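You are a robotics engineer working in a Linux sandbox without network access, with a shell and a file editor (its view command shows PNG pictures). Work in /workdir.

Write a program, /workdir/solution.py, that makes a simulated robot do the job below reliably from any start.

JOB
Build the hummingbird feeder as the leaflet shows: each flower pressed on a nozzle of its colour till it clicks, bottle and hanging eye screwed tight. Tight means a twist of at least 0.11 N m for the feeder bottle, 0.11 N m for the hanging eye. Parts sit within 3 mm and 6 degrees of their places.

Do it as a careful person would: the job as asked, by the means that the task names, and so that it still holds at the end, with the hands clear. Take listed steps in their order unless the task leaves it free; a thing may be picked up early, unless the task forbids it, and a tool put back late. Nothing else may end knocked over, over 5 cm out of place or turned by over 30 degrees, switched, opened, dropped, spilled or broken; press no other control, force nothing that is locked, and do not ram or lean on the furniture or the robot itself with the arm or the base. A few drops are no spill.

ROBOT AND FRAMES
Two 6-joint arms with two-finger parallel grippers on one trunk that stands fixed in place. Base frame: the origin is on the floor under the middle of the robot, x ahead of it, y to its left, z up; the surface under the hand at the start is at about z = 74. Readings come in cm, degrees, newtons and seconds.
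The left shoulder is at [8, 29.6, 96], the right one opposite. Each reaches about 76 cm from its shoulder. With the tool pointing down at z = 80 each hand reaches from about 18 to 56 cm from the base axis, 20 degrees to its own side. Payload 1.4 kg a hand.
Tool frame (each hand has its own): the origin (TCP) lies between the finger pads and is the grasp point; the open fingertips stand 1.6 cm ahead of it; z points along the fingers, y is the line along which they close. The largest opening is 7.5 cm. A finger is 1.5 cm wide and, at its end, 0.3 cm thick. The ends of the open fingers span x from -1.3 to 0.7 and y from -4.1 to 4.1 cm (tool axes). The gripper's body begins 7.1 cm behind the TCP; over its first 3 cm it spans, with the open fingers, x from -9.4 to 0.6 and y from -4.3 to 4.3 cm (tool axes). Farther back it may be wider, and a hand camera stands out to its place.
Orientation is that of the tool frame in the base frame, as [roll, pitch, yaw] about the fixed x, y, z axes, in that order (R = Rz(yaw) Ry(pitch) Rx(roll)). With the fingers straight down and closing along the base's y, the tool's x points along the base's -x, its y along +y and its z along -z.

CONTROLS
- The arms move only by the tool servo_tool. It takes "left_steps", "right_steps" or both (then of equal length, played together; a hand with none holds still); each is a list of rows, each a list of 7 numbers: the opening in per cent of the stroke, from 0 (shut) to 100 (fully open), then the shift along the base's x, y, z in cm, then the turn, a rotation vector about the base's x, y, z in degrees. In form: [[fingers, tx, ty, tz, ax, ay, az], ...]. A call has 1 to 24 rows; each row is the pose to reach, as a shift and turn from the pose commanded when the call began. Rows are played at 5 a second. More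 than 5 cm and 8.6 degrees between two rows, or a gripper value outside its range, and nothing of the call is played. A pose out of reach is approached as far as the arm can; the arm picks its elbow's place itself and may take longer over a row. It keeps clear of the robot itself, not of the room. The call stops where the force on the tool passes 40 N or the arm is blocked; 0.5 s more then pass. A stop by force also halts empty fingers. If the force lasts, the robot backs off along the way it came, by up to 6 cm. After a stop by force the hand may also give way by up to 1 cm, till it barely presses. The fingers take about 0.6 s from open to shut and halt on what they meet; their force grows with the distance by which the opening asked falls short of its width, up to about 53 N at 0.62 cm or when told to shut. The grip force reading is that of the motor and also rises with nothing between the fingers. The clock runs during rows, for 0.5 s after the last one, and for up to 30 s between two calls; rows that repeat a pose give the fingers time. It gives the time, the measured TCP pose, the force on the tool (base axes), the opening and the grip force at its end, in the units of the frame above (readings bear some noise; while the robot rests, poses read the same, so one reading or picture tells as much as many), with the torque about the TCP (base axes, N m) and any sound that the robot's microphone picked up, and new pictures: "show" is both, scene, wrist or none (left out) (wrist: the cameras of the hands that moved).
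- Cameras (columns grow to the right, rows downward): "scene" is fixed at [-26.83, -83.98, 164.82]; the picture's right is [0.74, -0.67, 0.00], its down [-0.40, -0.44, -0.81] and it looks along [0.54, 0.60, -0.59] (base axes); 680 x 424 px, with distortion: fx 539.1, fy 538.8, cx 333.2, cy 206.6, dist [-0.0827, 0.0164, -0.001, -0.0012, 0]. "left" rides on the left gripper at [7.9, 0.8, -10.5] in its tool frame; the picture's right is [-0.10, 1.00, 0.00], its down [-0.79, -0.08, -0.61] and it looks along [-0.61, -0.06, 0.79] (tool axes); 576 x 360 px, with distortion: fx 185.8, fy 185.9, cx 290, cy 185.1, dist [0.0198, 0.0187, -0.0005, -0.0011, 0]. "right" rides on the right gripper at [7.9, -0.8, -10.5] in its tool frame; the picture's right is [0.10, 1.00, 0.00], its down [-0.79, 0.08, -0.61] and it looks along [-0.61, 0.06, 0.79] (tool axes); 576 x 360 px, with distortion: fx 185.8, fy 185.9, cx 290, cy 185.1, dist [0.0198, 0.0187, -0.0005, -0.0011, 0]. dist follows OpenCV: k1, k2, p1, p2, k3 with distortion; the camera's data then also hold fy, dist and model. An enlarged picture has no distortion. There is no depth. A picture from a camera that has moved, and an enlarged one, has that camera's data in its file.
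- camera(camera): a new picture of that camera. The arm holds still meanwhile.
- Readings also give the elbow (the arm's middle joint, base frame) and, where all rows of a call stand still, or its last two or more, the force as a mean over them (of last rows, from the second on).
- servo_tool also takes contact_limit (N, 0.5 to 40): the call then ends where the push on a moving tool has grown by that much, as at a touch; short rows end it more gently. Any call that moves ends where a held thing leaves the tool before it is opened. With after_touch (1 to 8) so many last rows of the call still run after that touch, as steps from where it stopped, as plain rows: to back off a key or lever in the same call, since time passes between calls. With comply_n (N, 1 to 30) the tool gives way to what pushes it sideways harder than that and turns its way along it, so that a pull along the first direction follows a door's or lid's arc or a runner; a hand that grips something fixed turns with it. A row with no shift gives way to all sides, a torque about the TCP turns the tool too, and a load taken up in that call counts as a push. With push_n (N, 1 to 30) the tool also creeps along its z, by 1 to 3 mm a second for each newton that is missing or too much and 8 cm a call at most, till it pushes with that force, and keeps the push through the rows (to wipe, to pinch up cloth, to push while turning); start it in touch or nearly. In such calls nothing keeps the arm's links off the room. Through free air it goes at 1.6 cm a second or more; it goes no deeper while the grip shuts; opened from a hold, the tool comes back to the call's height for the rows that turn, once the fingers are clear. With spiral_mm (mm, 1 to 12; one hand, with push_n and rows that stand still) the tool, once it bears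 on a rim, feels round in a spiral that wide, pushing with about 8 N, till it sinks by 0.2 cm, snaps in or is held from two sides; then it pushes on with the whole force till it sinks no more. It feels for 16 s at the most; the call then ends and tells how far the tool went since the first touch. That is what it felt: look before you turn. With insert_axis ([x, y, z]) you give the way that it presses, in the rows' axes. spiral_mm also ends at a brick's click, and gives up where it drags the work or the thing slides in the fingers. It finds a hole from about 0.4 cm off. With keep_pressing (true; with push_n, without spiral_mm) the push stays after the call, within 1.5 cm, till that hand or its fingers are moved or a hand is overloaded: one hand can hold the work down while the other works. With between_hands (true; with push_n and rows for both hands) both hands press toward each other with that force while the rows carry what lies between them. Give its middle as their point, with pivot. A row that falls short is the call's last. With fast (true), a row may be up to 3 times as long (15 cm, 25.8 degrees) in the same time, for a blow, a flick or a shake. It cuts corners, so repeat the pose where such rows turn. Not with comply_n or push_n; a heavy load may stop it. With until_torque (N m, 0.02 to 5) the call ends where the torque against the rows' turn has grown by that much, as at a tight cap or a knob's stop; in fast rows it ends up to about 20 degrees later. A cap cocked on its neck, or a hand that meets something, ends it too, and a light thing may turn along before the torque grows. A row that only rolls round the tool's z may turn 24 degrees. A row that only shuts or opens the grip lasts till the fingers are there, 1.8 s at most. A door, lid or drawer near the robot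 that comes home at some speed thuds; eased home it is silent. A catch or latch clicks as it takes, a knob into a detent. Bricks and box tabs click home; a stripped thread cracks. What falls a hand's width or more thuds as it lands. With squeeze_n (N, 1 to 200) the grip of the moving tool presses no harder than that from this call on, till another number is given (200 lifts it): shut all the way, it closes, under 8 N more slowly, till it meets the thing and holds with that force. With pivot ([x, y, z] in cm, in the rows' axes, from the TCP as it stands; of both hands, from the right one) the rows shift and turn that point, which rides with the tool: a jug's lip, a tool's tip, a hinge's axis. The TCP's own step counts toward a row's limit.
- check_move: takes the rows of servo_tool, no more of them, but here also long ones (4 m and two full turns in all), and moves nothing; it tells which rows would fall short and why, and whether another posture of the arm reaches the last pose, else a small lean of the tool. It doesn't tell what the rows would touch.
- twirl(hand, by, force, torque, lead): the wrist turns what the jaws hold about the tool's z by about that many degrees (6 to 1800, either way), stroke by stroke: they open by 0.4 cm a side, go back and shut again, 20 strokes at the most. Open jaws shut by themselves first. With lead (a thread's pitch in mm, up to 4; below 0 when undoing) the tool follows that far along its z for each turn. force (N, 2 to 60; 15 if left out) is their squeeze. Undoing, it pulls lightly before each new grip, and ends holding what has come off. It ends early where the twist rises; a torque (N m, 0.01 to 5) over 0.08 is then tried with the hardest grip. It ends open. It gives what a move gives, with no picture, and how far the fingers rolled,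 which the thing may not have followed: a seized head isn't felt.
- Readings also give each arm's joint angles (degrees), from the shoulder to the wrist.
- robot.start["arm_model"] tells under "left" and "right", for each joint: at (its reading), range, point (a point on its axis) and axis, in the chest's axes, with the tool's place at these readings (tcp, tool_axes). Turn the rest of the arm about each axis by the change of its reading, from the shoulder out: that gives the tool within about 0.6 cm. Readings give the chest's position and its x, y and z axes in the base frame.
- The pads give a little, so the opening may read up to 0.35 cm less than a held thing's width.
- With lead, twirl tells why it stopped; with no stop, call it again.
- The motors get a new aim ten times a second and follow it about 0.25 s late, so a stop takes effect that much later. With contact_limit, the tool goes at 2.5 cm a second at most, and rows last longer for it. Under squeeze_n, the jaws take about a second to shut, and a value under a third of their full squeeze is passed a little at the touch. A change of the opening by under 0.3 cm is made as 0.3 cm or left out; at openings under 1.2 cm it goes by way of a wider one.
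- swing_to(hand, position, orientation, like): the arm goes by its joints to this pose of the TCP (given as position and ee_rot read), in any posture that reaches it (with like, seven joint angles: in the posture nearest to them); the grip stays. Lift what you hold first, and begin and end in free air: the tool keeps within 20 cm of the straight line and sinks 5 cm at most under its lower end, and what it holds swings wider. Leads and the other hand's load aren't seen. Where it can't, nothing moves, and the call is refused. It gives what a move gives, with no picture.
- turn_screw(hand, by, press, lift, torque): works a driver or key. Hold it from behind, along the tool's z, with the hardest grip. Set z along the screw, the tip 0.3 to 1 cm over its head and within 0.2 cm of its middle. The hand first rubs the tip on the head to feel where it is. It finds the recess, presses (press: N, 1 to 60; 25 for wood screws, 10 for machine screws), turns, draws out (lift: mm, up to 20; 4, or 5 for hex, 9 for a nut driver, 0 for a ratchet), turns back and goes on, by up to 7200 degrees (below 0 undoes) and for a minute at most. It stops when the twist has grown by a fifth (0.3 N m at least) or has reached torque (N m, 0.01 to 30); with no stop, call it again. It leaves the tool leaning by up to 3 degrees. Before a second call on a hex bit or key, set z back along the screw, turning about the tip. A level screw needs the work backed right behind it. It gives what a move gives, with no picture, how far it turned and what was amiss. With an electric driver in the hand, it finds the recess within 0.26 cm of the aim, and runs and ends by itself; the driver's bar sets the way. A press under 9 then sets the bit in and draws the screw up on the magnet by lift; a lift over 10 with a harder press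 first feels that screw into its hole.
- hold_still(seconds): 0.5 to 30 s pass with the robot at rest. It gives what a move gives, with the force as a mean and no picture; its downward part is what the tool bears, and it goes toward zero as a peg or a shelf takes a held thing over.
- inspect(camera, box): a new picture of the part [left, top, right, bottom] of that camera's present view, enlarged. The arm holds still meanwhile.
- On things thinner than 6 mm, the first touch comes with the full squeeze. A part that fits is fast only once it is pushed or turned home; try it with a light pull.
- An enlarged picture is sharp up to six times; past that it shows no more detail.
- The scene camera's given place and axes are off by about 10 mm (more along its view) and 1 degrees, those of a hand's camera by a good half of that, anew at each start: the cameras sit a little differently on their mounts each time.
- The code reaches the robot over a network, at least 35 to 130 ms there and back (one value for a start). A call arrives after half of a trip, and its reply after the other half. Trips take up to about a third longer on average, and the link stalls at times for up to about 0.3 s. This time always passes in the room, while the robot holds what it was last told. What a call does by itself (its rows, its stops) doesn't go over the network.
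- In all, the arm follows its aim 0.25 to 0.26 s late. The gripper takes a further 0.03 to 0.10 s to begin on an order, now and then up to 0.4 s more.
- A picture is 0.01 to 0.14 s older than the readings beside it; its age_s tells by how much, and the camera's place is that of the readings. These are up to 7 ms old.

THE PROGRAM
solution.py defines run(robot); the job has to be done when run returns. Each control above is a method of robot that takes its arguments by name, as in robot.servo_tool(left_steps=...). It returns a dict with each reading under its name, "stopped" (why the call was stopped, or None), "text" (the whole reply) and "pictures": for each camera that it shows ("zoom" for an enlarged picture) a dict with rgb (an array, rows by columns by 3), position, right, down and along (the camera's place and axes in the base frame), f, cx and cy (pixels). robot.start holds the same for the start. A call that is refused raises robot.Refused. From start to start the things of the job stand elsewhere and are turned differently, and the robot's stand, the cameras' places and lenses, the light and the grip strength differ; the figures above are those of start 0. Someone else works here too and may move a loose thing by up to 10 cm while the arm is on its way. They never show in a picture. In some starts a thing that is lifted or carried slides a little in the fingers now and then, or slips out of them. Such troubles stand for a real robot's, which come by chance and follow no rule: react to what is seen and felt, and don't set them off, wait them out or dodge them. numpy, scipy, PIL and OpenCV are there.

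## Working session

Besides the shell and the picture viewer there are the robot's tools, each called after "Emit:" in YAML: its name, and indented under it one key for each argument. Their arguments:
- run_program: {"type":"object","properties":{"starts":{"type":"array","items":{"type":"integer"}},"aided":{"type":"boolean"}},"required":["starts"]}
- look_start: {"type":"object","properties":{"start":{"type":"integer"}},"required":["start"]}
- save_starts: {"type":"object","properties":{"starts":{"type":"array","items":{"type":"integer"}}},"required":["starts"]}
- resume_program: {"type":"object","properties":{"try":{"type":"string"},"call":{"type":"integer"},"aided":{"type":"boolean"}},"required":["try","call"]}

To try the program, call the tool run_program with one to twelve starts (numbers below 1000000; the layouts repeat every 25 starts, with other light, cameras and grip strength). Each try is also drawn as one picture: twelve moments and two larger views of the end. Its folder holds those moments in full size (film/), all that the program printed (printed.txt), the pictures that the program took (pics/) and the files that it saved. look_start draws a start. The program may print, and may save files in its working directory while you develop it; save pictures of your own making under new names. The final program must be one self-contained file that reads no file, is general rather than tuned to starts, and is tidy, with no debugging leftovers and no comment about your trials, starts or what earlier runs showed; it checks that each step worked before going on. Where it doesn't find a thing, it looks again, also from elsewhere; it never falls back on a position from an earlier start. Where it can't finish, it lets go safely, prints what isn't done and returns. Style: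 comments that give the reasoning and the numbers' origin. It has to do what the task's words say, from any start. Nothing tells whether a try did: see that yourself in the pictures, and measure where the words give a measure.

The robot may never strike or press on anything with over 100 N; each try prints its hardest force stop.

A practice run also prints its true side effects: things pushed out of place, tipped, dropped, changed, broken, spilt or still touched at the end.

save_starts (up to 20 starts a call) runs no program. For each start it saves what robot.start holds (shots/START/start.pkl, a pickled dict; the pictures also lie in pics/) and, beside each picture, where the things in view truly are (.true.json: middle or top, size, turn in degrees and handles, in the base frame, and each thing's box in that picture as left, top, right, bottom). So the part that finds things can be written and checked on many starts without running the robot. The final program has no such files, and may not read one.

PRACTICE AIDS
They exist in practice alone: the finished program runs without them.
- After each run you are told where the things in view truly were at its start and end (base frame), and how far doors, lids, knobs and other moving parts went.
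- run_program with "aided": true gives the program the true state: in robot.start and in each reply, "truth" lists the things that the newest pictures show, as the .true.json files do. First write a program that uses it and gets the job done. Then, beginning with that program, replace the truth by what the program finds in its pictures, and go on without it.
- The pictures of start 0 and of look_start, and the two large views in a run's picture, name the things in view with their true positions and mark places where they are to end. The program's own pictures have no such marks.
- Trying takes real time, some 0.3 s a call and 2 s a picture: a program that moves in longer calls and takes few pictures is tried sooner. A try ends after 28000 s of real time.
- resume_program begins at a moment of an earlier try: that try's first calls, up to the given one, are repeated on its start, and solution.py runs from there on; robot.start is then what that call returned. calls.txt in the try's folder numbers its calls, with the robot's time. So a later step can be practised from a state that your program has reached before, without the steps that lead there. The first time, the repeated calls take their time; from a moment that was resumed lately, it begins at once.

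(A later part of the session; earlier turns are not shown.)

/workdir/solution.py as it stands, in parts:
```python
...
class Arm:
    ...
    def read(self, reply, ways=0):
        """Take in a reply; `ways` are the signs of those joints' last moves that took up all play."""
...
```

```bash
cd /workdir; cat src/60_bench.py src/65_survey.py
```

```text
# ------------------------------------------------- looking and finding room

# About how many cm the hand moves for a degree of each joint.
JOINT_SWEEP = np.array([.8, .7, .55, .4, .3, .2])
# The leaflet stands at the far side of the table, no nearer than this, and leans back by 1 in 2.
LEAFLET_X = 70
# The room to keep on the way from table, platform, things and leaflet. Over the table it is more
# than the small parts are high, in case one has been moved unseen.
WAY_ROOM = np.array([4.5, 2, 2, 0])
# The share of an outline that must lie on edges. A part that is elsewhere gets a quarter at most; one
# that is there gets two thirds or more, but in the shadow of hand or hood only about a half.
CLEAR, FAINT = 0.55, 0.36
COVER_TURNS = np.arange(0, 360, 5)


class Bench:
    """The robot at its table: what it believes, how it looks, and how it gets about."""

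    def __init__(self, robot):
        self.robot, self.beliefs = robot, Beliefs()
        self.left, self.right = self.arms = [Arm(robot, self.beliefs, side) for side in SIDE]
        self.scene = Camera(self.beliefs, 'scene', None, picture_pose(robot.start['pictures']['scene']), 1.2, 1.0)
        self.lenses = {camera.name: View(robot.start['pictures'][camera.name], camera)
                       for camera in (self.scene, self.left.camera, self.right.camera)}
        parts = [BASIN, COVER, HOOD, BOTTLE, CUP, EYE] + [YELLOW_FLOWER] * 3 + [WHITE_FLOWER] * 3
        self.things = [Thing(self.beliefs, part) for part in parts]
        self.basin, self.cover, self.hood, self.bottle, self.cup, self.eye, *self.flowers = self.things
        self.dish = Thing(self.beliefs, DISH)
        self.things.append(self.dish)
        self.nozzles_told = False  # whether a picture has told the yellow nozzles from the white ones
        self.random = np.random.default_rng(0)

    def other(self, arm):
        return self.right if arm is self.left else self.left

    def family(self, thing):
        """A thing with all that it rests on and all that rests on those, the lowest one first."""
        root = [t for t in [thing] + thing.carriers() if isinstance(t, Thing)][-1]
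        return [root] + [t for t in self.things if root in t.carriers()]

    def lens(self, camera):
        """The camera's plain view as it would be now, for working out what it would show."""
        view = self.lenses[camera.name]
        view.T = camera.pose()
        return view

    def picture(self, camera, points=None):
        """A new picture, enlarged to the given points if there are any."""
        if points is None:
            return View(self.robot.camera(camera=camera.name)['pictures'][camera.name], camera)
        lens = self.lens(camera)
        pixels = np.clip(lens.pixels(points), 0, lens.size)
        # Beyond 6 times, or 32 pixels to the cm, there is no more detail than the shapes have.
        least = max(1 / 6, lens.scale(np.mean(points, 0)) / 32)
        half = lens.size / 2 * np.clip(((np.ptp(pixels, axis=0) + 12) / lens.size).max(), least, 1)
        middle = np.clip((pixels.min(0) + pixels.max(0)) / 2, half, lens.size - half)
        box = np.r_[middle - half, middle + half].astype(int).tolist()
        return View(self.robot.inspect(camera=camera.name, box=box)['pictures']['zoom'], camera)

    def bodies(self, camera, without=()):
        """All that may stand before or behind a thing in that camera's pictures."""
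        bodies = [(thing.part.solids, thing.pose()) for thing in self.things if thing.known and thing not in without]
        for arm in self.arms:
            bodies += arm.bodies(with_links=arm is not camera.parent)
        return bodies + [([PLATFORM], np.eye(4))]

    def match(self, view, thing, seen=None):
        """Fit a thing's outline in a view, within what is believed of both."""
        view.T = view.camera.pose()
        effect, doubt = self.beliefs.doubt(thing, view.camera, thing.about)
        # No single picture is trusted beyond 0.2 mm and a sixth of a pixel, or 0.3 % in depth.
        ray = thing.middle - view.place
        doubt[:3, :3] += np.eye(3) * (0.02 + 0.16 / view.scale(thing.middle)) ** 2 + np.outer(ray, ray) * 0.003 ** 2
        doubt[3:, 3:] += np.eye(3) * 0.2 ** 2
        others = self.bodies(view.camera, [thing])
        return effect, Fit(view, thing.part.solids, thing.about, thing.pose(), doubt, others, seen)

    def measure(self, view, thing, shaded=False):
        """Learn from a thing's outline in a view; false if it is not there."""
        effect, fit = self.match(view, thing)
        shaded = shaded or thing.parent in self.arms or (fit.count > 120 and len(self.family(thing)) > 1)
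        if fit.quality < (FAINT if shaded else CLEAR) or fit.surprise > 5.5:
            return False
        self.beliefs.learn(effect, fit)
        return True

    def measure_all(self, view, things):
        """Measure those things that the view takes in, large ones first; returns those seen."""
        things = [t for t in things
                  if t.known and t.tracked and view.shows(view.pixels(t.middle), -3 * view.scale(t.middle))]
        things.sort(key=lambda t: -t.part.radius * view.scale(t.middle))
        seen = [thing for thing in things if self.measure(view, thing)]
        if self.cover in things and self.cover.parent is self.basin and self.turn_cover(view):
            self.measure(view, self.cover)
        return seen

    def colour_fits(self, view, rise=0.0):
        """How well the colours of nozzles and flowers fit, for each of COVER_TURNS from the believed turn."""
        riders, points, colours = [flower for flower in self.flowers if flower.parent is self.cover], [], []
        for k in range(6):
            place, colour = nozzle_place(k) + rise * UP, (YELLOW, WHITE)[k % 2]
            taken = any(length((flower.local()[:3, 3] - place)[:2]) < 2 for flower in riders)
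            points += [place + circle(radius, 2.0 * taken, 8) for radius in (0.8, 1.35)] + [place[None] @ rz(30).T]
            colours += [colour] * 8 + [colour if taken else RED] * 8 + [RED]
        points = np.vstack([apply(self.cover.pose() @ pose(R=rz(turn)), np.vstack(points)) for turn in COVER_TURNS])
        view.T = view.camera.pose()
        pixels = view.pixels(points).reshape(len(COVER_TURNS), -1, 2)
        before = cast(self.bodies(view.camera, [self.cover, *riders]), view.place, unit(points - view.place))[0]
        free = view.shows(pixels) & (before > length(points - view.place)).reshape(len(COVER_TURNS), -1)
        if free.mean() < 0.45:
            return np.zeros(len(COVER_TURNS))
        seen, expected = sample(view.tints, pixels)[..., :2], TINT[colours, :2]
        return np.array([contrasts(tints[ok]) @ contrasts(expected[ok]) for tints, ok in zip(seen, free)])

    def turn_cover(self, view):
        """Set the cover's believed turn by the colours of its nozzles and flowers; true if it was wrong.

        The outline alone fits every 60 degrees, with yellow and white exchanged. What a hand
        hides is known well enough only for its own camera.
        """
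        if any(arm is not view.camera.parent and length(arm.place - self.cover.place) < 15 for arm in self.arms):
            return False
        fits, riders = self.colour_fits(view), [flower for flower in self.flowers if flower.parent is self.cover]
        wrong = fits.max() > max(0.6, fits.reshape(3, -1)[:, [-1, 0, 1]].max() + 0.12)
        if wrong:
            turned = self.cover.local() @ pose(R=rz(COVER_TURNS[fits.argmax()]))
            self.cover.put(self.basin, turned, [.08, .08, .05, .3, .3, 4])
        if wrong or (fits.max() > 0.6 and not self.nozzles_told):
            self.nozzles_told = not riders or self.match_flowers(view, riders)
        return wrong

    def match_flowers(self, view, riders):
        """The colours repeat every 120 degrees. Believe the turn at which the flowers' outlines fit; false if none."""
        turns, shares = [self.cover.T @ pose(R=rz(turn)) for turn in (0, 120, 240)], []
        for T in turns:
            self.cover.T = T
            fits = [self.match(view, flower)[1] for flower in riders]
            shares.append(sum(fit.quality * fit.count for fit in fits) / (10 + sum(fit.count for fit in fits)))
        self.cover.T = turns[np.argmax(shares) if max(shares) > CLEAR else 0]
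        return max(shares) > CLEAR

    def close_up(self, camera, thing):
        return self.picture(camera, apply(thing.pose(), thing.about + 1.15 * (thing.part.skin - thing.about)))

    def look(self, camera, thing):
        """Measure a thing in a picture that is enlarged to it; false if it is not there."""
        shaded = thing.part.colour in (WHITE, PINK) and camera is not self.scene
        return self.measure(self.close_up(camera, thing), thing, shaded)

    def find_fingers(self, arm):
        """Fit the hand's camera to the fingers that it sees; false, with nothing learnt, if they do not fit."""
        hand = Node(self.beliefs, arm, np.eye(4), np.zeros(6))
        before, qualities = (self.beliefs.x.copy(), self.beliefs.P.copy()), []
        for opening in (FULL_GAP, 2.5):
            arm.grip(opening)
            fingers = grid([-3, 1.5], [-opening / 2 - 2.5, opening / 2 + 2.5], [-2, 2])
            view = self.picture(arm.camera, apply(arm.pose(), fingers))
            effect, doubt = self.beliefs.doubt(hand, arm.camera, hand.about)
            doubt += np.diag([0.02] * 3 + [0.1] * 3) ** 2
            fit = Fit(view, finger_solids(arm.gap), hand.about, arm.pose(), doubt, [([PALM], arm.pose())])
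            qualities.append(fit.quality)
            if fit.quality > CLEAR:
                self.beliefs.learn(effect, fit)
        # A fit that has only one of the two fingers right gets a little over a half.
        if min(qualities) > CLEAR and max(qualities) > 0.7:
            return True
        self.beliefs.x, self.beliefs.P = before
        return False

    def obstacles(self, arm, ignore=()):
        """(pose inverse, bulk cylinders) of all that this arm and its load must not touch.

        A lost thing counts at its last place while it is searched for, as it is likely to be near.
        """
        return [(inverse(t.pose()), t.part.bulk) for t in self.things if t not in ignore and arm not in t.carriers()]

    def load(self, arm):
        """Points on all that the arm carries, in its tool frame."""
        back, carried = inverse(arm.pose()), [t for t in self.things if arm in t.carriers()]
        return np.vstack([np.zeros((0, 3))] + [apply(back @ t.pose(), t.part.skin) for t in carried])

    def room(self, arm, T, obstacles, points=np.zeros((0, 3))):
        """How far hand, forearm and more points of the tool frame are from the table, the
        platform, the obstacles and the leaflet."""
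        elbow, pitch = skeleton(arm.side, joints_for(arm.side, T))[0][1:3]
        radii = np.r_[HAND_BALLS[:, 3], np.full(7, 4.0), np.zeros(len(points))]
        points = np.vstack([apply(T, HAND_BALLS[:, :3]), np.linspace(elbow, pitch, 7), apply(T, points)])
        height = points[:, 2] - TABLE_Z
        plate = np.maximum(PLATFORM.corners.min(0) - points, points - PLATFORM.corners.max(0))
        gaps = np.array([height, length(np.maximum(plate, 0)) - 0.5, LEAFLET_X + 0.5 * height - points[:, 0]])
        return np.insert((gaps - radii).min(1), 2, distance_to(obstacles, points, radii))

    def route(self, arm, T, wanted):
        """Joint readings on a way to T that keeps the `wanted` room, or None.

        Where the straight way is barred, trees grow from both ends till they meet (RRT-connect).
        """
        obstacles = self.obstacles(arm)
        points = np.vstack([self.load(arm)] + [finger_points(gap) for gap in (arm.gap, arm.opening or arm.gap)])
        start, goal, ends = arm.q, arm.joints(T), [arm.pose(), T]
        rooms = [self.room(arm, end, obstacles, points) for end in ends]

        def free(q):
            # Near either end, the need grows from the room that this end has.
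            here = arm.pose(q=q)
            needs = [room - 0.3 + 0.25 * length(here[:3, 3] - end[:3, 3]) for room, end in zip(rooms, ends)]
            return (self.room(arm, here, obstacles, points) >= np.min([wanted, *needs], 0)).all()

        def steps(a, b):
            return np.linspace(a, b, int(2 + length((b - a) * JOINT_SWEEP) / 1.5))[1:]

        def grow(tree, target):
            way = min(tree, key=lambda way: length((way[-1] - target) * JOINT_SWEEP))
            for k, q in enumerate(itertools.takewhile(free, steps(way[-1], target))):
                way = way + [q]
                if k % 3 == 2:
                    tree.append(way)
            return way

        trees, halfway = [[[start]], [[goal]]], forward(arm.side, (start + goal) / 2)
        arches = [goal] + [joints_for(arm.side, shifted(halfway, rise * UP)) for rise in (3, 6, 10, 15)]
        for k in range(300):
            anywhere = start + self.random.random() * (goal - start) + self.random.normal(size=6) * min(3 + k, 25)
            target = np.clip(arches[k] if k < len(arches) else anywhere, JOINT_LOW + 1, JOINT_HIGH - 1)
            first = grow(trees[k % 2], target)
            second = grow(trees[1 - k % 2], first[-1])
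            if np.allclose(first[-1], second[-1]):
                way = (first + second[::-1])[::-1 if k % 2 else 1]
                for _ in range(40 if k else 0):
                    i, j = sorted(self.random.integers(len(way), size=2))
                    cut = list(steps(way[i], way[j]))
                    if len(cut) < j - i and all(map(free, cut)):
                        way[i + 1:j + 1] = cut
                return way[2:-1:2] + [goal] if k else [goal]
        return None

    def travel(self, arm, T):
        way = self.route(arm, T, WAY_ROOM) or self.route(arm, T, WAY_ROOM / 2)
        if way is None:
            raise Trouble(f'there is no free way for the {arm.side} hand')
        arm.refuge, back = None, way[-2::-1] + [arm.q]
        try:
            arm.follow(way)
            if length(arm.place - T[:3, 3]) > 2:
                raise Blocked(f'the {arm.side} hand did not get where it should')
        except Blocked:
            arm.follow(back, push=0)
            raise

    def park(self, arm):
        """Out to the side and a little back, clear of the other arm and of the scene camera's view."""
        T = pose([2, 53.5 * SIDE[arm.side], 99], hand_axes(100 * SIDE[arm.side]))
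        if length(arm.place - T[:3, 3]) > 3:
            self.travel(arm, T)

    def take_turn(self, arm):
        """Only one arm at a time works over the table."""
        self.park(self.other(arm))


def distance_to(obstacles, points, radii=0.0):
    least = np.inf
    for back, bulk in obstacles:
        local = apply(back, points)
        out = length(local[:, :2])[:, None] - bulk[:, 0]
        over = np.maximum(bulk[:, 1] - local[:, 2:], local[:, 2:] - bulk[:, 2])
        gaps = np.hypot(np.maximum(out, 0), np.maximum(over, 0)) + np.minimum(np.maximum(out, over), 0)
        least = min(least, (gaps.min(1) - radii).min())
    return least


# ------------------------------------------------------- finding the parts

# Six overlapping patches of the table, each enough for one enlarged picture.
PATCHES = [grid([x - 19, x + 19], [y - 23, y + 23], [TABLE_Z]) for x in (35, 65) for y in (-39, 0, 39)]
# Places from which a hand looks over the table: bearing from the arm's foot (counted outwards),
# distance, height and tilt. The first three take in all that the arm can reach.
LOOKOUTS = [(-40, 36, 97, 5), (-5, 42, 99, 15), (25, 34, 97, 0),
            (-25, 46, 90, 10), (10, 46, 90, 10), (-60, 42, 97, 0), (0, 26, 95, -10), (-15, 56, 90, 25)]


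class Survey(Bench):

    def __init__(self, robot):
        super().__init__(robot)
        # The table's ends are not seen; it surely reaches as far to each side as the parts lay at first.
        self.strip = None

    def missing(self):
        return [thing for thing in self.things if not thing.found and thing is not self.dish]

    def search(self, view, wanted, heaped):
        """Search a view for things of one kind, either on the open table or `heaped` on and against
        other things; returns those that were found."""
        part, found = wanted[0].part, []
        for place in blobs(view, part, apply(wanted[0].rests[-1], part.middle)[2])[:10]:
            # A patch belongs to the thing that was right there, else to one that is missing, else
            # to the nearest one, which someone may have moved by 10 cm.
            claims = {t: length((t.middle - place)[:2]) if t.found else 3.5 for t in wanted if t not in found}
            thing = min(claims, key=claims.get, default=None)
            if thing is None or claims[thing] > 14 or view.scale(place) < (6 if part is EYE else 3.3):
                continue
            family, ray = self.family(thing), unit(place - view.place)
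            others, obstacles = self.bodies(view.camera, family), self.obstacles(None, family)
            (distance,), (colour,), _ = cast(others, view.place, ray[None])
            crowded = colour != GROUND or distance_to(obstacles, place[None]) < 0.5
            if crowded != heaped or colour in (UNKNOWN, DARK) or colour == part.colour != RED:
                continue
            lift = heaped * max(0, view.place[2] + distance * ray[2] - TABLE_Z) * UP
            riders = [(t.part.solids, inverse(thing.pose()) @ t.pose()) for t in family[1:]]
            score, T, rest = max((sighting(view, part, shifted(rest, lift), place, others, riders, 10 if heaped else 2)
                                  for rest in thing.rests), key=lambda sighted: sighted[0])
            # The feeder is like nothing else, but its flowers may have turned with it.
            if score > LEAST_SCORE[part] - 0.3 * bool(riders) - 0.1 * heaped:
                self.adopt(view, thing, T, rest)
                found.append(thing)
        return found

    def adopt(self, view, thing, T, rest):
        """Believe that a thing is where the view seems to show it at T, in a rest unless it may lean on another."""
        upright = abs(rest[2, 2]) > 0.99
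        rested = pose(R=rz(heading(T[:3, 0] * rest[0, 0] if upright else T[:3, 2]))) @ rest
        middle = apply(rested, thing.about)
        rested = shifted(rested, view.at_height(view.pixels(apply(T, thing.about)), middle[2]) - middle)
        family = self.family(thing)
        self.nozzles_told &= self.cover not in family
        if len(family) == 1 and distance_to(self.obstacles(None, family), apply(rested, thing.part.skin)) < 0.5:
            thing.put(None, rested, [10, 10, 1, 10, 10, 20])
        else:
            thing.put(None, rested, on_table(10, 20, upright))
            thing.rests = [min(RESTS[thing.part], key=lambda other: abs(other[2, 2] - rest[2, 2]))]
        effect, fit = self.match(view, thing, T)
        if fit.count:
            self.beliefs.learn(effect, fit)

    def update(self, view, heaped=False):
        """Measure all that a view shows, and search it for what is missing or has been moved."""
        seen = self.measure_all(view, self.things)
        if heaped and self.cover.parent is self.basin:
            self.turn_cover(view)
        for part in LEAST_SCORE:
            loose = self.missing() if heaped else [t for t in self.things if t.parent is None and t not in seen]
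            wanted = [thing for thing in loose if thing.part is part]
            if wanted:
                view.T = view.camera.pose()
                seen += self.search(view, wanted, heaped)

    def sweep(self, camera, only_missing=True, heaped=False):
        """Go over the table with a camera: one plain picture, then patch by patch."""
        if camera is not self.scene:
            self.update(self.picture(camera), heaped)
        for patch in PATCHES:
            lens = self.lens(camera)
            if (self.missing() or not only_missing) and lens.shows(lens.pixels(patch.mean(0))):
                self.update(self.picture(camera, patch), heaped)

    def look_out(self, arm, lookout):
        """Take the hand to a lookout; false if the feeder is in the way there."""
        bearing, distance, z, tilt = lookout
        bearing *= SIDE[arm.side]
        T = pose(arm.foot[:3, 3] * [1, 1, 0] + rz(bearing) @ [distance, 0, z], hand_axes(bearing, tilt))
        if self.room(arm, T, self.obstacles(arm), finger_points(FULL_GAP))[2] < 3:
            return False
        self.take_turn(arm)
        self.travel(arm, T)
        return True

    def survey(self):
        """Find all parts, and with their help the errors of arms and cameras."""
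        for arm in self.arms:
            self.park(arm)
        self.sweep(self.scene, only_missing=False)
        for arm in self.arms[::-1]:
            fingers_seen = False
            for lookout in LOOKOUTS[:3]:
                self.look_out(arm, lookout)
                fingers_seen = fingers_seen or self.find_fingers(arm)
                self.update(self.picture(arm.camera))
            if not fingers_seen:
                raise Trouble(f'the {arm.side} camera does not show its fingers')
        self.hunt()
        sides = np.concatenate([apply(thing.pose(), thing.part.skin)[:, 1] for thing in self.things if thing.known])
        self.strip = sides.min(), sides.max()

    def hunt(self):
        """Look from more and more places until no part is missing; at last also on top of other things."""
        arms = sorted(self.arms, key=lambda arm: -arm.place[0])
        for lookouts, heaped in ((LOOKOUTS[:3], False), (LOOKOUTS[3:], False), (LOOKOUTS, True)):
            for arm in arms:
                for lookout in lookouts:
                    if self.missing() and self.look_out(arm, lookout):
                        self.sweep(arm.camera, heaped=heaped)
                        self.sweep(self.scene, heaped=heaped)
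            for thing in self.missing():
                thing.rests = RESTS[thing.part]
        if self.missing():
            raise Gone(f'the {self.missing()[0].name} is nowhere to be seen')
```

```bash
cd /workdir; sed -n '60,220p;253,470p' src/70_handling.py
```

```text
    if abs(axis[2]) > 0.8:
        # A flower sits firmly with one petal on one pad and two on the other; the eye by its flats.
        step = {72: 36, 180: 180}.get(part.period, 15)
        grip, down = POST_END if covered else GRIPS[part][0 if axis[2] > 0 else -1], -axis * np.sign(axis[2])
        lines = [T[:3, :3] @ rz(turn)[:, 0] for turn in range(0, 360, step)]
    else:
        leans = range(-30, 31, 10) if part is BOTTLE else [0]
        grip, down = GRIPS[part][:2][-1], -UP
        lines = [sign * rot(axis * lean) @ unit(np.cross(UP, axis)) for lean in leans for sign in (1, -1)]
    return [Grasp(thing, grip, down, across, tilt) for across in lines for tilt in tilts]


def end_grasps(thing):
    """The ways to take the lying eye by its two ends: the only far-reaching ones if it lies across the arm."""
    axis = thing.pose()[:3, 2]
    if thing.part is not EYE or abs(axis[2]) > 0.8:
        return []
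    # The ring's end may be down on the table, so the tips go as low as they can.
    grip = (1.95, 4.15, thing.middle[2] - TABLE_Z - 0.55, 3.2)
    return [Grasp(thing, grip, -UP, sign * unit(axis * [1, 1, 0]), tilt) for sign in (1, -1) for tilt in TILTS]


def backed_off(T, rise):
    """The tool drawn back, half along its fingers and half upwards, by about `rise` in height."""
    way = UP - T[:3, 2]
    return shifted(T, way * rise / max(way[2], 1.5))


def lowest_tip(R):
    """The way from the TCP to the lowest edge of the shut fingertips, for the tool axes R."""
    corners = finger_points(0)
    corners = corners[corners[:, 2] > 1.5] @ R.T
    return corners[corners[:, 2] < corners[:, 2].min() + 0.1].mean(0)


def stretched_hands(bearing, tilts, rolls):
    return [hand_axes(bearing + swing, tilt) @ rz(roll)
            for swing in range(-24, 25, 8) for tilt in tilts for roll in rolls]


def steady_rests(part):
    """The ways in which a part is set down, the best first; the eye is too shaky on its foot."""
    return RESTS[part][:0:-1] if part is EYE else RESTS[part]


def crest(thing):
    """The place on a thing on which the fingertips bear to draw it."""
    part, T = thing.part, thing.pose()
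    if abs(T[2, 2]) > 0.8:
        return np.r_[thing.middle[:2], apply(T, part.skin)[:, 2].max()]
    if part is EYE:
        # Its round foot would roll out from under them, so they bear on its ring, which lies flat or on its edge.
        return apply(T, GRIPS[EYE][0][0] * UP) + (0.3 if abs(T[2, 0]) > 0.7 else 1.4) * UP
    return np.r_[apply(T, GRIPS[part][1][0] * UP)[:2], TABLE_Z + LYING_TOPS[part]]


def spun(T, step=15):
    return [T @ pose(R=rz(spin)) for spin in range(0, 360, step)]


class Goal:
    """Where a thing shall go: any of some `seats` in the frame of its host (None for the table).

    It is clear of the host at `clear` above its seat. `slants` is the range of Grasp.slant that will do.
    """

    def __init__(self, host, seats, clear=0.5, slants=(-180, 180)):
        self.host, self.seats, self.clear, self.slants = host, seats, clear, slants

    def pose(self, seat, height=0.0):
        raised = shifted(seat, height * UP)
        return raised if self.host is None else self.host.pose() @ raised


class Handling(Survey):

    def __init__(self, robot):
        super().__init__(robot)
        self.site = None
        # After a failure, chance enters the choices, so that the same thing is not tried again.
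        self.whim = 0.0

    def choose(self, arm, options, gaps, most=np.inf):
        """The best (cost, anything) of (tool poses, anything) options, or None.

        The arm must reach all poses of an option with room round hand and forearm. `gaps` lists
        (points of the tool frame, obstacles) that may come closer than that in the first pose.
        """
        rough = []
        for poses, extra in options:
            q = joints_for(arm.side, poses[0])
            if leeway(q) > -6:
                tilt = angle_between(poses[0][:3, 2], -UP)
                # A stretched arm sags, and answers poorly to small steps.
                cost = tilt ** 2 / 60 + 0.04 * abs(q[5]) + 0.05 * abs(q[4]) + 0.5 * max(0, 60 - q[2])
                rough.append((cost + self.whim * self.random.random(), poses, extra))
        best, obstacles = None, self.obstacles(arm)
        for cost, poses, extra in sorted(rough, key=lambda option: option[0]):
            if cost >= most:
                break
            joints = np.array([arm.joints(T, 1, 0) for T in poses])
            spare = min(map(leeway, joints))
            # With the elbow almost straight, its friction alone can read as a force that stops the arm.
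            cost += 1.5 * max(0, 8 - spare) + max(0, 45 - joints[:, 2].min()) ** 2 / 6
            if spare < 2 or cost >= most:
                continue
            body = min(self.room(arm, T, obstacles).min() for T in poses)
            tips = min(distance_to(near, apply(poses[0], points)) for points, near in gaps)
            cost += 15 * max(0, 1.2 - body) + 15 * max(0, 0.8 - tips)
            if body > 0.35 and tips > 0.15 and apply(poses[0], gaps[0][0])[:, 2].min() > TABLE_Z + 0.2 and cost < most:
                best, most = (cost, extra), cost
        return best

    def choose_grasp(self, arm, options, most=np.inf):
        gaps = [(finger_points(options[0].opening), self.obstacles(arm, [options[0].thing]))]
        return self.choose(arm, [([g.T, backed_off(g.T, g.rise)], g) for g in options], gaps, most)

    def choose_seat(self, arm, thing, held, width, goal, most=np.inf):
        """The best (cost, seat) for a thing that has the pose `held` in the tool frame."""
        hosts = self.family(goal.host) if goal.host else []
        gaps = [(finger_points(width + 1.2), self.obstacles(arm, self.family(thing))),
                (apply(held, thing.part.skin), self.obstacles(arm, self.family(thing) + hosts))]
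        options = [([goal.pose(seat, h) @ inverse(held) for h in (0, goal.clear + 1.5)], seat) for seat in goal.seats]
        return self.choose(arm, options, gaps, most)

    def plan(self, thing, goal, options):
        """The best (arm, grasp, its cost) with which a thing can be both taken and brought to a goal, or None."""
        groups = {}
        for grasp in options:
            if goal.slants[0] <= grasp.slant <= goal.slants[1]:
                groups.setdefault(round(grasp.slant / 4), []).append(grasp)
        best, most = None, np.inf
        for key in sorted(groups, key=abs):
            for arm in self.arms:
                taking = self.choose_grasp(arm, groups[key], most)
                if taking:
                    cost, grasp = taking
                    placing = self.choose_seat(arm, thing, grasp.held, grasp.width, goal, most - cost)
                    if placing:
                        best, most = (arm, grasp, cost), cost + placing[0]
        return best

    def see(self, arm, thing):
        """Measure a thing on the table, or the feeder, from the hand that is over it."""
        if self.look(arm.camera, thing):
            return
        arm.grip(arm.opening)  # in case the arm still swings
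        view, family = self.picture(arm.camera), self.family(thing)
        others_seen = self.measure_all(view, [t for t in family if t is not thing])
        if not self.measure(view, thing):
            (thing if others_seen else family[0]).lose()
            raise Trouble(f'the {thing.name} is not where it was')

    def approach(self, arm, thing, T, rise):
        """Look at a thing from `rise` above the tool pose T, where the hand harms nothing if it has been moved."""
        above = backed_off(T, rise)
        if length(arm.place - above[:3, 3]) > 3 and leeway(arm.joints(above)) > 0:
            self.travel(arm, above)
            if thing not in self.measure_all(self.picture(arm.camera), self.things):
                self.see(arm, thing)


    def hover(self, arm, grasp):
        """Wait with open fingers just above a grasp, and correct it by what the hand's camera shows."""
        self.travel(arm, backed_off(grasp.T, grasp.rise))
        for _ in range(3):
            self.see(arm, grasp.thing)
            hover = backed_off(grasp.T, grasp.rise)
            miss = length(arm.place - hover[:3, 3])
            if miss > 2.5 or min(leeway(arm.joints(T)) for T in (grasp.T, hover)) < -1:
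                raise Trouble(f'the {grasp.thing.name} is not where its grasp was planned')
            arm.settle(hover, grasp.T[:3, 3] - hover[:3, 3])
            if miss < 0.5:
                break
        arm.refuge = hover[:3, 3]

    def pick(self, arm, grasp, cost):
        """Take a thing from the table; false if a closer look shows that this grasp costs much more than planned."""
        self.take_turn(arm)
        arm.opening = grasp.opening
        self.approach(arm, grasp.thing, grasp.T, grasp.rise + 5)
        if not self.choose_grasp(arm, [grasp], cost + self.whim + 12):
            return False
        self.hover(arm, grasp)
        self.close_on(arm, grasp)
        arm.withdraw()
        self.see_held(arm)
        return True

    def take(self, thing, goal):
        """Get a thing into a hand so that it can be brought to a goal; returns that arm.

        If no grasp suits both ends, the thing is first put down in a better place or position.
        """
        for _ in range(8):
            plan = self.plan(thing, goal, grasps(thing, covered=self.cover.parent is thing))
            if plan is None:
                self.fetch(thing)
            elif self.pick(*plan):
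                return plan[0]
        raise Trouble(f'no way is found to take the {thing.name}')

    def holding(self, arm, goal, seat, height):
        """The tool pose that holds the thing `height` above a seat."""
        return goal.pose(seat, height) @ inverse(arm.held.local())

    def carry(self, arm, goal):
        """Carry the held thing to above one of the goal's seats; returns that seat."""
        thing = arm.held
        choice = self.choose_seat(arm, thing, thing.local(), arm.gap, goal)
        if choice is None:
            raise Trouble(f'the {thing.name} cannot be brought to its place as it is held')
        self.travel(arm, self.holding(arm, goal, choice[1], goal.clear + 1.5))
        return choice[1]

    def let_go(self, arm, thing, host, T, deviation):
        """Take the load off the held thing, believed at T on its host, and open the fingers."""
        thing.put(host, T, deviation)
        arm.held, arm.refuge = None, backed_off(arm.pose(), 3.2)[:3, 3]
        arm.relax()
        arm.grip(arm.gap + 1.2)

    def berths(self, thing, rest):
        """A goal of free places on the table, off the site and within easy reach of a hand."""
        upright, rest = abs(rest[2, 2]) > 0.99, shifted(rest, -apply(rest, thing.about) * [1, 1, 0])
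        size = length(apply(rest, thing.part.skin)[:, :2]).max()
        obstacles, spots, seats = self.obstacles(None, [thing]), [], []
        low, high = np.clip(np.add(self.strip, [size / 2, -size / 2]), -46, 46)
        for spot in grid(np.arange(26, 57, 2), np.arange(low, high, 2), [0]):
            arm = min(self.arms, key=lambda arm: arm.distance(spot))
            # At about 36 cm from its foot, an arm can tilt its hand furthest to all sides.
            off, from_site = abs(arm.distance(spot) - 36), length((spot - self.site)[:2])
            room = min(distance_to(obstacles, spot + [[0, 0, TABLE_Z + 1]]), from_site - SITE_RADIUS + 1.5) - size
            if off < (14 if upright else 5) and room > 2:
                cost = 0.1 * length((spot - thing.middle)[:2]) + 0.3 * off + 2 * max(0, off - 8)
                cost += 2 * max(0, 7 - room) + 0.3 * max(0, 28 - from_site)
                spots.append((cost + self.whim * self.random.random() / 2, arm.bearing(spot), spot))
        for _ in range(4):
            if spots:
                _, bearing, spot = min(spots, key=lambda s: s[0])
                spots = [s for s in spots if length(s[2] - spot) > 7]
                # A lying thing can be stood up unless its foot points at the arm.
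                for turn in [0] if upright else (180, 140, -140, 100, -100, 70, -70):
                    seats += spun(pose(spot, rz(bearing + turn)) @ rest, 15 if upright else thing.part.period or 20)
        # A lying thing may have rocked in the fingers; it will rock back when it is let go.
        if thing.part.period and not upright:
            seats = [seat @ pose(R=rz(rock)) for seat in seats for rock in (0, 8, -8)]
        return Goal(None, seats)

    def set_down(self, arm, goal, rest=STANDING):
        """Put the held thing on the table, and see that it stays there."""
        thing = arm.held
        seat = self.carry(arm, goal)
        with contextlib.suppress(Trouble):  # however it sits in the fingers, it has to be put down
            self.see_held(arm)
        self.measure_all(self.picture(arm.camera), [t for t in self.things if t is not thing])
        arm.settle(self.holding(arm, goal, seat, 1.2), -UP, 0.3)
        # The table's height is known to 3 mm; the soft joints make that a light touch.
        arm.descend(self.holding(arm, goal, seat, -0.2), 0.5)
        seat = shifted(seat, (thing.middle - apply(seat, thing.about)) * [1, 1, 0])
        self.let_go(arm, thing, None, seat, on_table(0.3, 5, abs(rest[2, 2]) > 0.99))
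        thing.rests = [rest]
        arm.withdraw()
        if not self.look(arm.camera, thing) and not self.look(self.scene, thing):
            thing.lose()
            raise Trouble(f'the {thing.name} did not stay where it was set down')

    def fetch(self, thing):
        """Bring a thing into easy reach, as upright as one grasp allows."""
        rests, options = steady_rests(thing.part), grasps(thing, covered=self.cover.parent is thing)
        for rest in [rest for rest in rests if rest[2, 2] > thing.pose()[2, 2] - 0.1] or rests:
            goal = self.berths(thing, rest)
            plan = self.plan(thing, goal, options) or self.plan(thing, goal, end_grasps(thing))
            if plan:
                if self.pick(*plan):
                    self.set_down(plan[0], goal, rest)
                return
        standing_flower = thing in self.flowers and thing.pose()[2, 2] > 0.8
        if not (standing_flower and self.tug(thing)) and not self.drag(thing):
            raise Trouble(f'the {thing.name} is out of reach')

    def pulls(self, thing):
        """(arm, shift) for the free ways on which a thing can be drawn to an arm, the best first."""
        skin, others = apply(thing.pose(), thing.part.skin), self.obstacles(None, [thing])
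        arms = sorted(self.arms, key=lambda arm: arm.distance(thing.middle))
        for arm, far, aside in itertools.product(arms, (11, 7, 4), (0, 25, -25, 50, -50)):
            pull = -far * rz(arm.bearing(thing.middle) + aside)[:, 0]
            if min(distance_to(others, skin + pull * share) for share in (0.33, 0.67, 1)) > 0.8:
                yield arm, pull

    def tug(self, flower):
        """Bring a standing flower nearer by a petal's edge, as it tips over if drawn; false if there is no way."""
        petals = apply(flower.pose(), PETAL_HEIGHT * UP)
        gaps = [(finger_points(PETAL_OPENINGS[0]), self.obstacles(None, [flower]))]
        for arm, pull in self.pulls(flower):
            poses = [pose(petals - PETAL_PINCH * unit(R[:, 2] * [1, 1, 0]) - R @ PAD_TIP, R)
                     for R in stretched_hands(arm.bearing(petals), *LEVEL_HAND)]
            options = [([shifted(T, way + back) for way in (0, pull / 2, pull) for back in (0, -2.2 * T[:3, 2])], T)
                       for T in poses]
            choice = self.choose(arm, options, gaps)
            if choice:
                self.pinch(arm, flower, choice[1], pull)
                return True
        return False

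    def pinch(self, arm, flower, T, pull):
        self.take_turn(arm)
        arm.opening, back, planned = PETAL_OPENINGS[0], -2.2 * T[:3, 2], flower.middle

        def seen_pinch():
            self.see(arm, flower)
            if length(flower.middle - planned) > 2.5:
                raise Trouble(f'the {flower.name} is not where its pinch was planned')
            return shifted(T, flower.middle - planned)

        self.approach(arm, flower, T, 8)
        self.travel(arm, shifted(T, flower.middle - planned + back + 2.5 * UP))
        for _ in range(2):
            arm.settle(shifted(seen_pinch(), back), -back, 0.2)
        arm.refuge = arm.place
        arm.descend(shifted(T, flower.middle - planned + back / 4), 0.5)
        arm.descend(seen_pinch(), 0.3)
        # Until it is set down, the flower may spring out of this grip to anywhere.
        flower.lose()
        for opening in PETAL_OPENINGS[1:]:
            arm.grip(opening, squeeze_n=PETAL_SQUEEZE)
        if arm.gap < PETAL_OPENINGS[-1] + 0.03:
            raise Trouble(f'the fingers missed the petal of the {flower.name}')
        start, arm.refuge = arm.pose(), arm.refuge + pull
        arm.slide(shifted(start, 1.3 * UP), push=0)
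        arm.slide(shifted(start, pull + 1.3 * UP), 1.5)
        arm.descend(shifted(start, pull - 0.1 * UP), 0.4)
        flower.put(None, shifted(flower.pose(), (arm.place - start[:3, 3]) * [1, 1, 0]), on_table(0.7, 10))
        arm.grip(PETAL_OPENINGS[0])
        arm.withdraw()
        self.see(arm, flower)

    def drag(self, thing):
        """Lay the shut fingers on a thing and draw it nearer; false if there is no way."""
        top = crest(thing)
        for hand, (arm, pull) in itertools.product((LEVEL_HAND, STEEP_HAND), self.pulls(thing)):
            # The tips press a little beyond the middle, or the friction on the table tips the thing towards the hand.
            poses = [pose(top - 0.5 * unit(pull) - lowest_tip(R), R) for R in stretched_hands(arm.bearing(top), *hand)]
            options = [([U, backed_off(U, 2.2), shifted(U, pull / 2), shifted(U, pull)], U) for U in poses]
            choice = self.choose(arm, options, [(finger_points(0), self.obstacles(None, [thing]))])
            if choice:
                self.draw(arm, thing, choice[1], pull)
                return True
        return False

    def draw(self, arm, thing, T, pull):
        self.take_turn(arm)
        planned, arm.opening = crest(thing), 2.5
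        self.approach(arm, thing, T, 8)
        self.travel(arm, backed_off(shifted(T, crest(thing) - planned), 3))
        self.see(arm, thing)
        T, arm.opening = shifted(T, crest(thing) - planned), 0
        arm.settle(shifted(T, 1.5 * UP), -UP, 0.3)
        arm.refuge = arm.place + UP
        arm.descend(shifted(T, -0.2 * UP), 0.4)
        start = arm.pose()
        arm.slide(start, 0.5, LIGHT_PUSH)
        arm.slide(shifted(start, pull), 0.8, LIGHT_PUSH)
        moved = shifted(thing.pose(), (arm.place - start[:3, 3]) * [1, 1, 0])
        thing.put(None, moved, on_table(1, 20, abs(moved[2, 2]) > 0.8))
        arm.refuge = arm.place + 3.5 * UP
        arm.relax()
        arm.withdraw()
        arm.grip(2.5)
        self.see(arm, thing)
```

```bash
cd /workdir; dev/final; awk 'length>120{print FILENAME": "FNR}' solution.py; grep -nE "open\(|pickle|truth|TODO|start [0-9]|run [0-9]" solution.py; python3 - <<'E'
import ast,builtins,collections
src=open('/workdir/solution.py').read(); t=ast.parse(src)
defs=[n.name for n in ast.walk(t) if isinstance(n,(ast.FunctionDef,ast.ClassDef))]+[x.id for n in t.body if isinstance(n,ast.Assign) for tt in n.targets for x in ast.walk(tt) if isinstance(x,ast.Name)]
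used=collections.Counter([n.id for n in ast.walk(t) if isinstance(n,ast.Name) and isinstance(n.ctx,ast.Load)]+[n.attr for n in ast.walk(t) if isinstance(n,ast.Attribute) and isinstance(n.ctx,ast.Load)])
print('unused',[d for d in defs if not used[d] and not d.startswith('__')])
stored={n.id for n in ast.walk(t) if isinstance(n,ast.Name) and isinstance(n.ctx,ast.Store)}|{a.arg for n in ast.walk(t) if isinstance(n,ast.arguments) for a in n.args+[x for x in(n.vararg,n.kwarg) if x]}|set(defs)|{(a.asname or a.name) for n in ast.walk(t) if isinstance(n,(ast.Import,ast.ImportFrom)) for a in n.names}|{n.name for n in ast.walk(t) if isinstance(n,ast.ExceptHandler)}
print('undefined',{n.id for n in ast.walk(t) if isinstance(n,ast.Name)}-stored-set(dir(builtins)))
print('attrs set, never read',{n.attr for n in ast.walk(t) if isinstance(n,ast.Attribute) and isinstance(n.ctx,ast.Store)}-set(used))
E
cp solution.py dev/final_067.py; rm -rf dev/src_067; cp -r src dev/src_067
```

```text
2430 solution.py
897:        # The last centimetre or two of reach that the readings show may not be there in truth.
unused []
undefined set()
attrs set, never read set()
```

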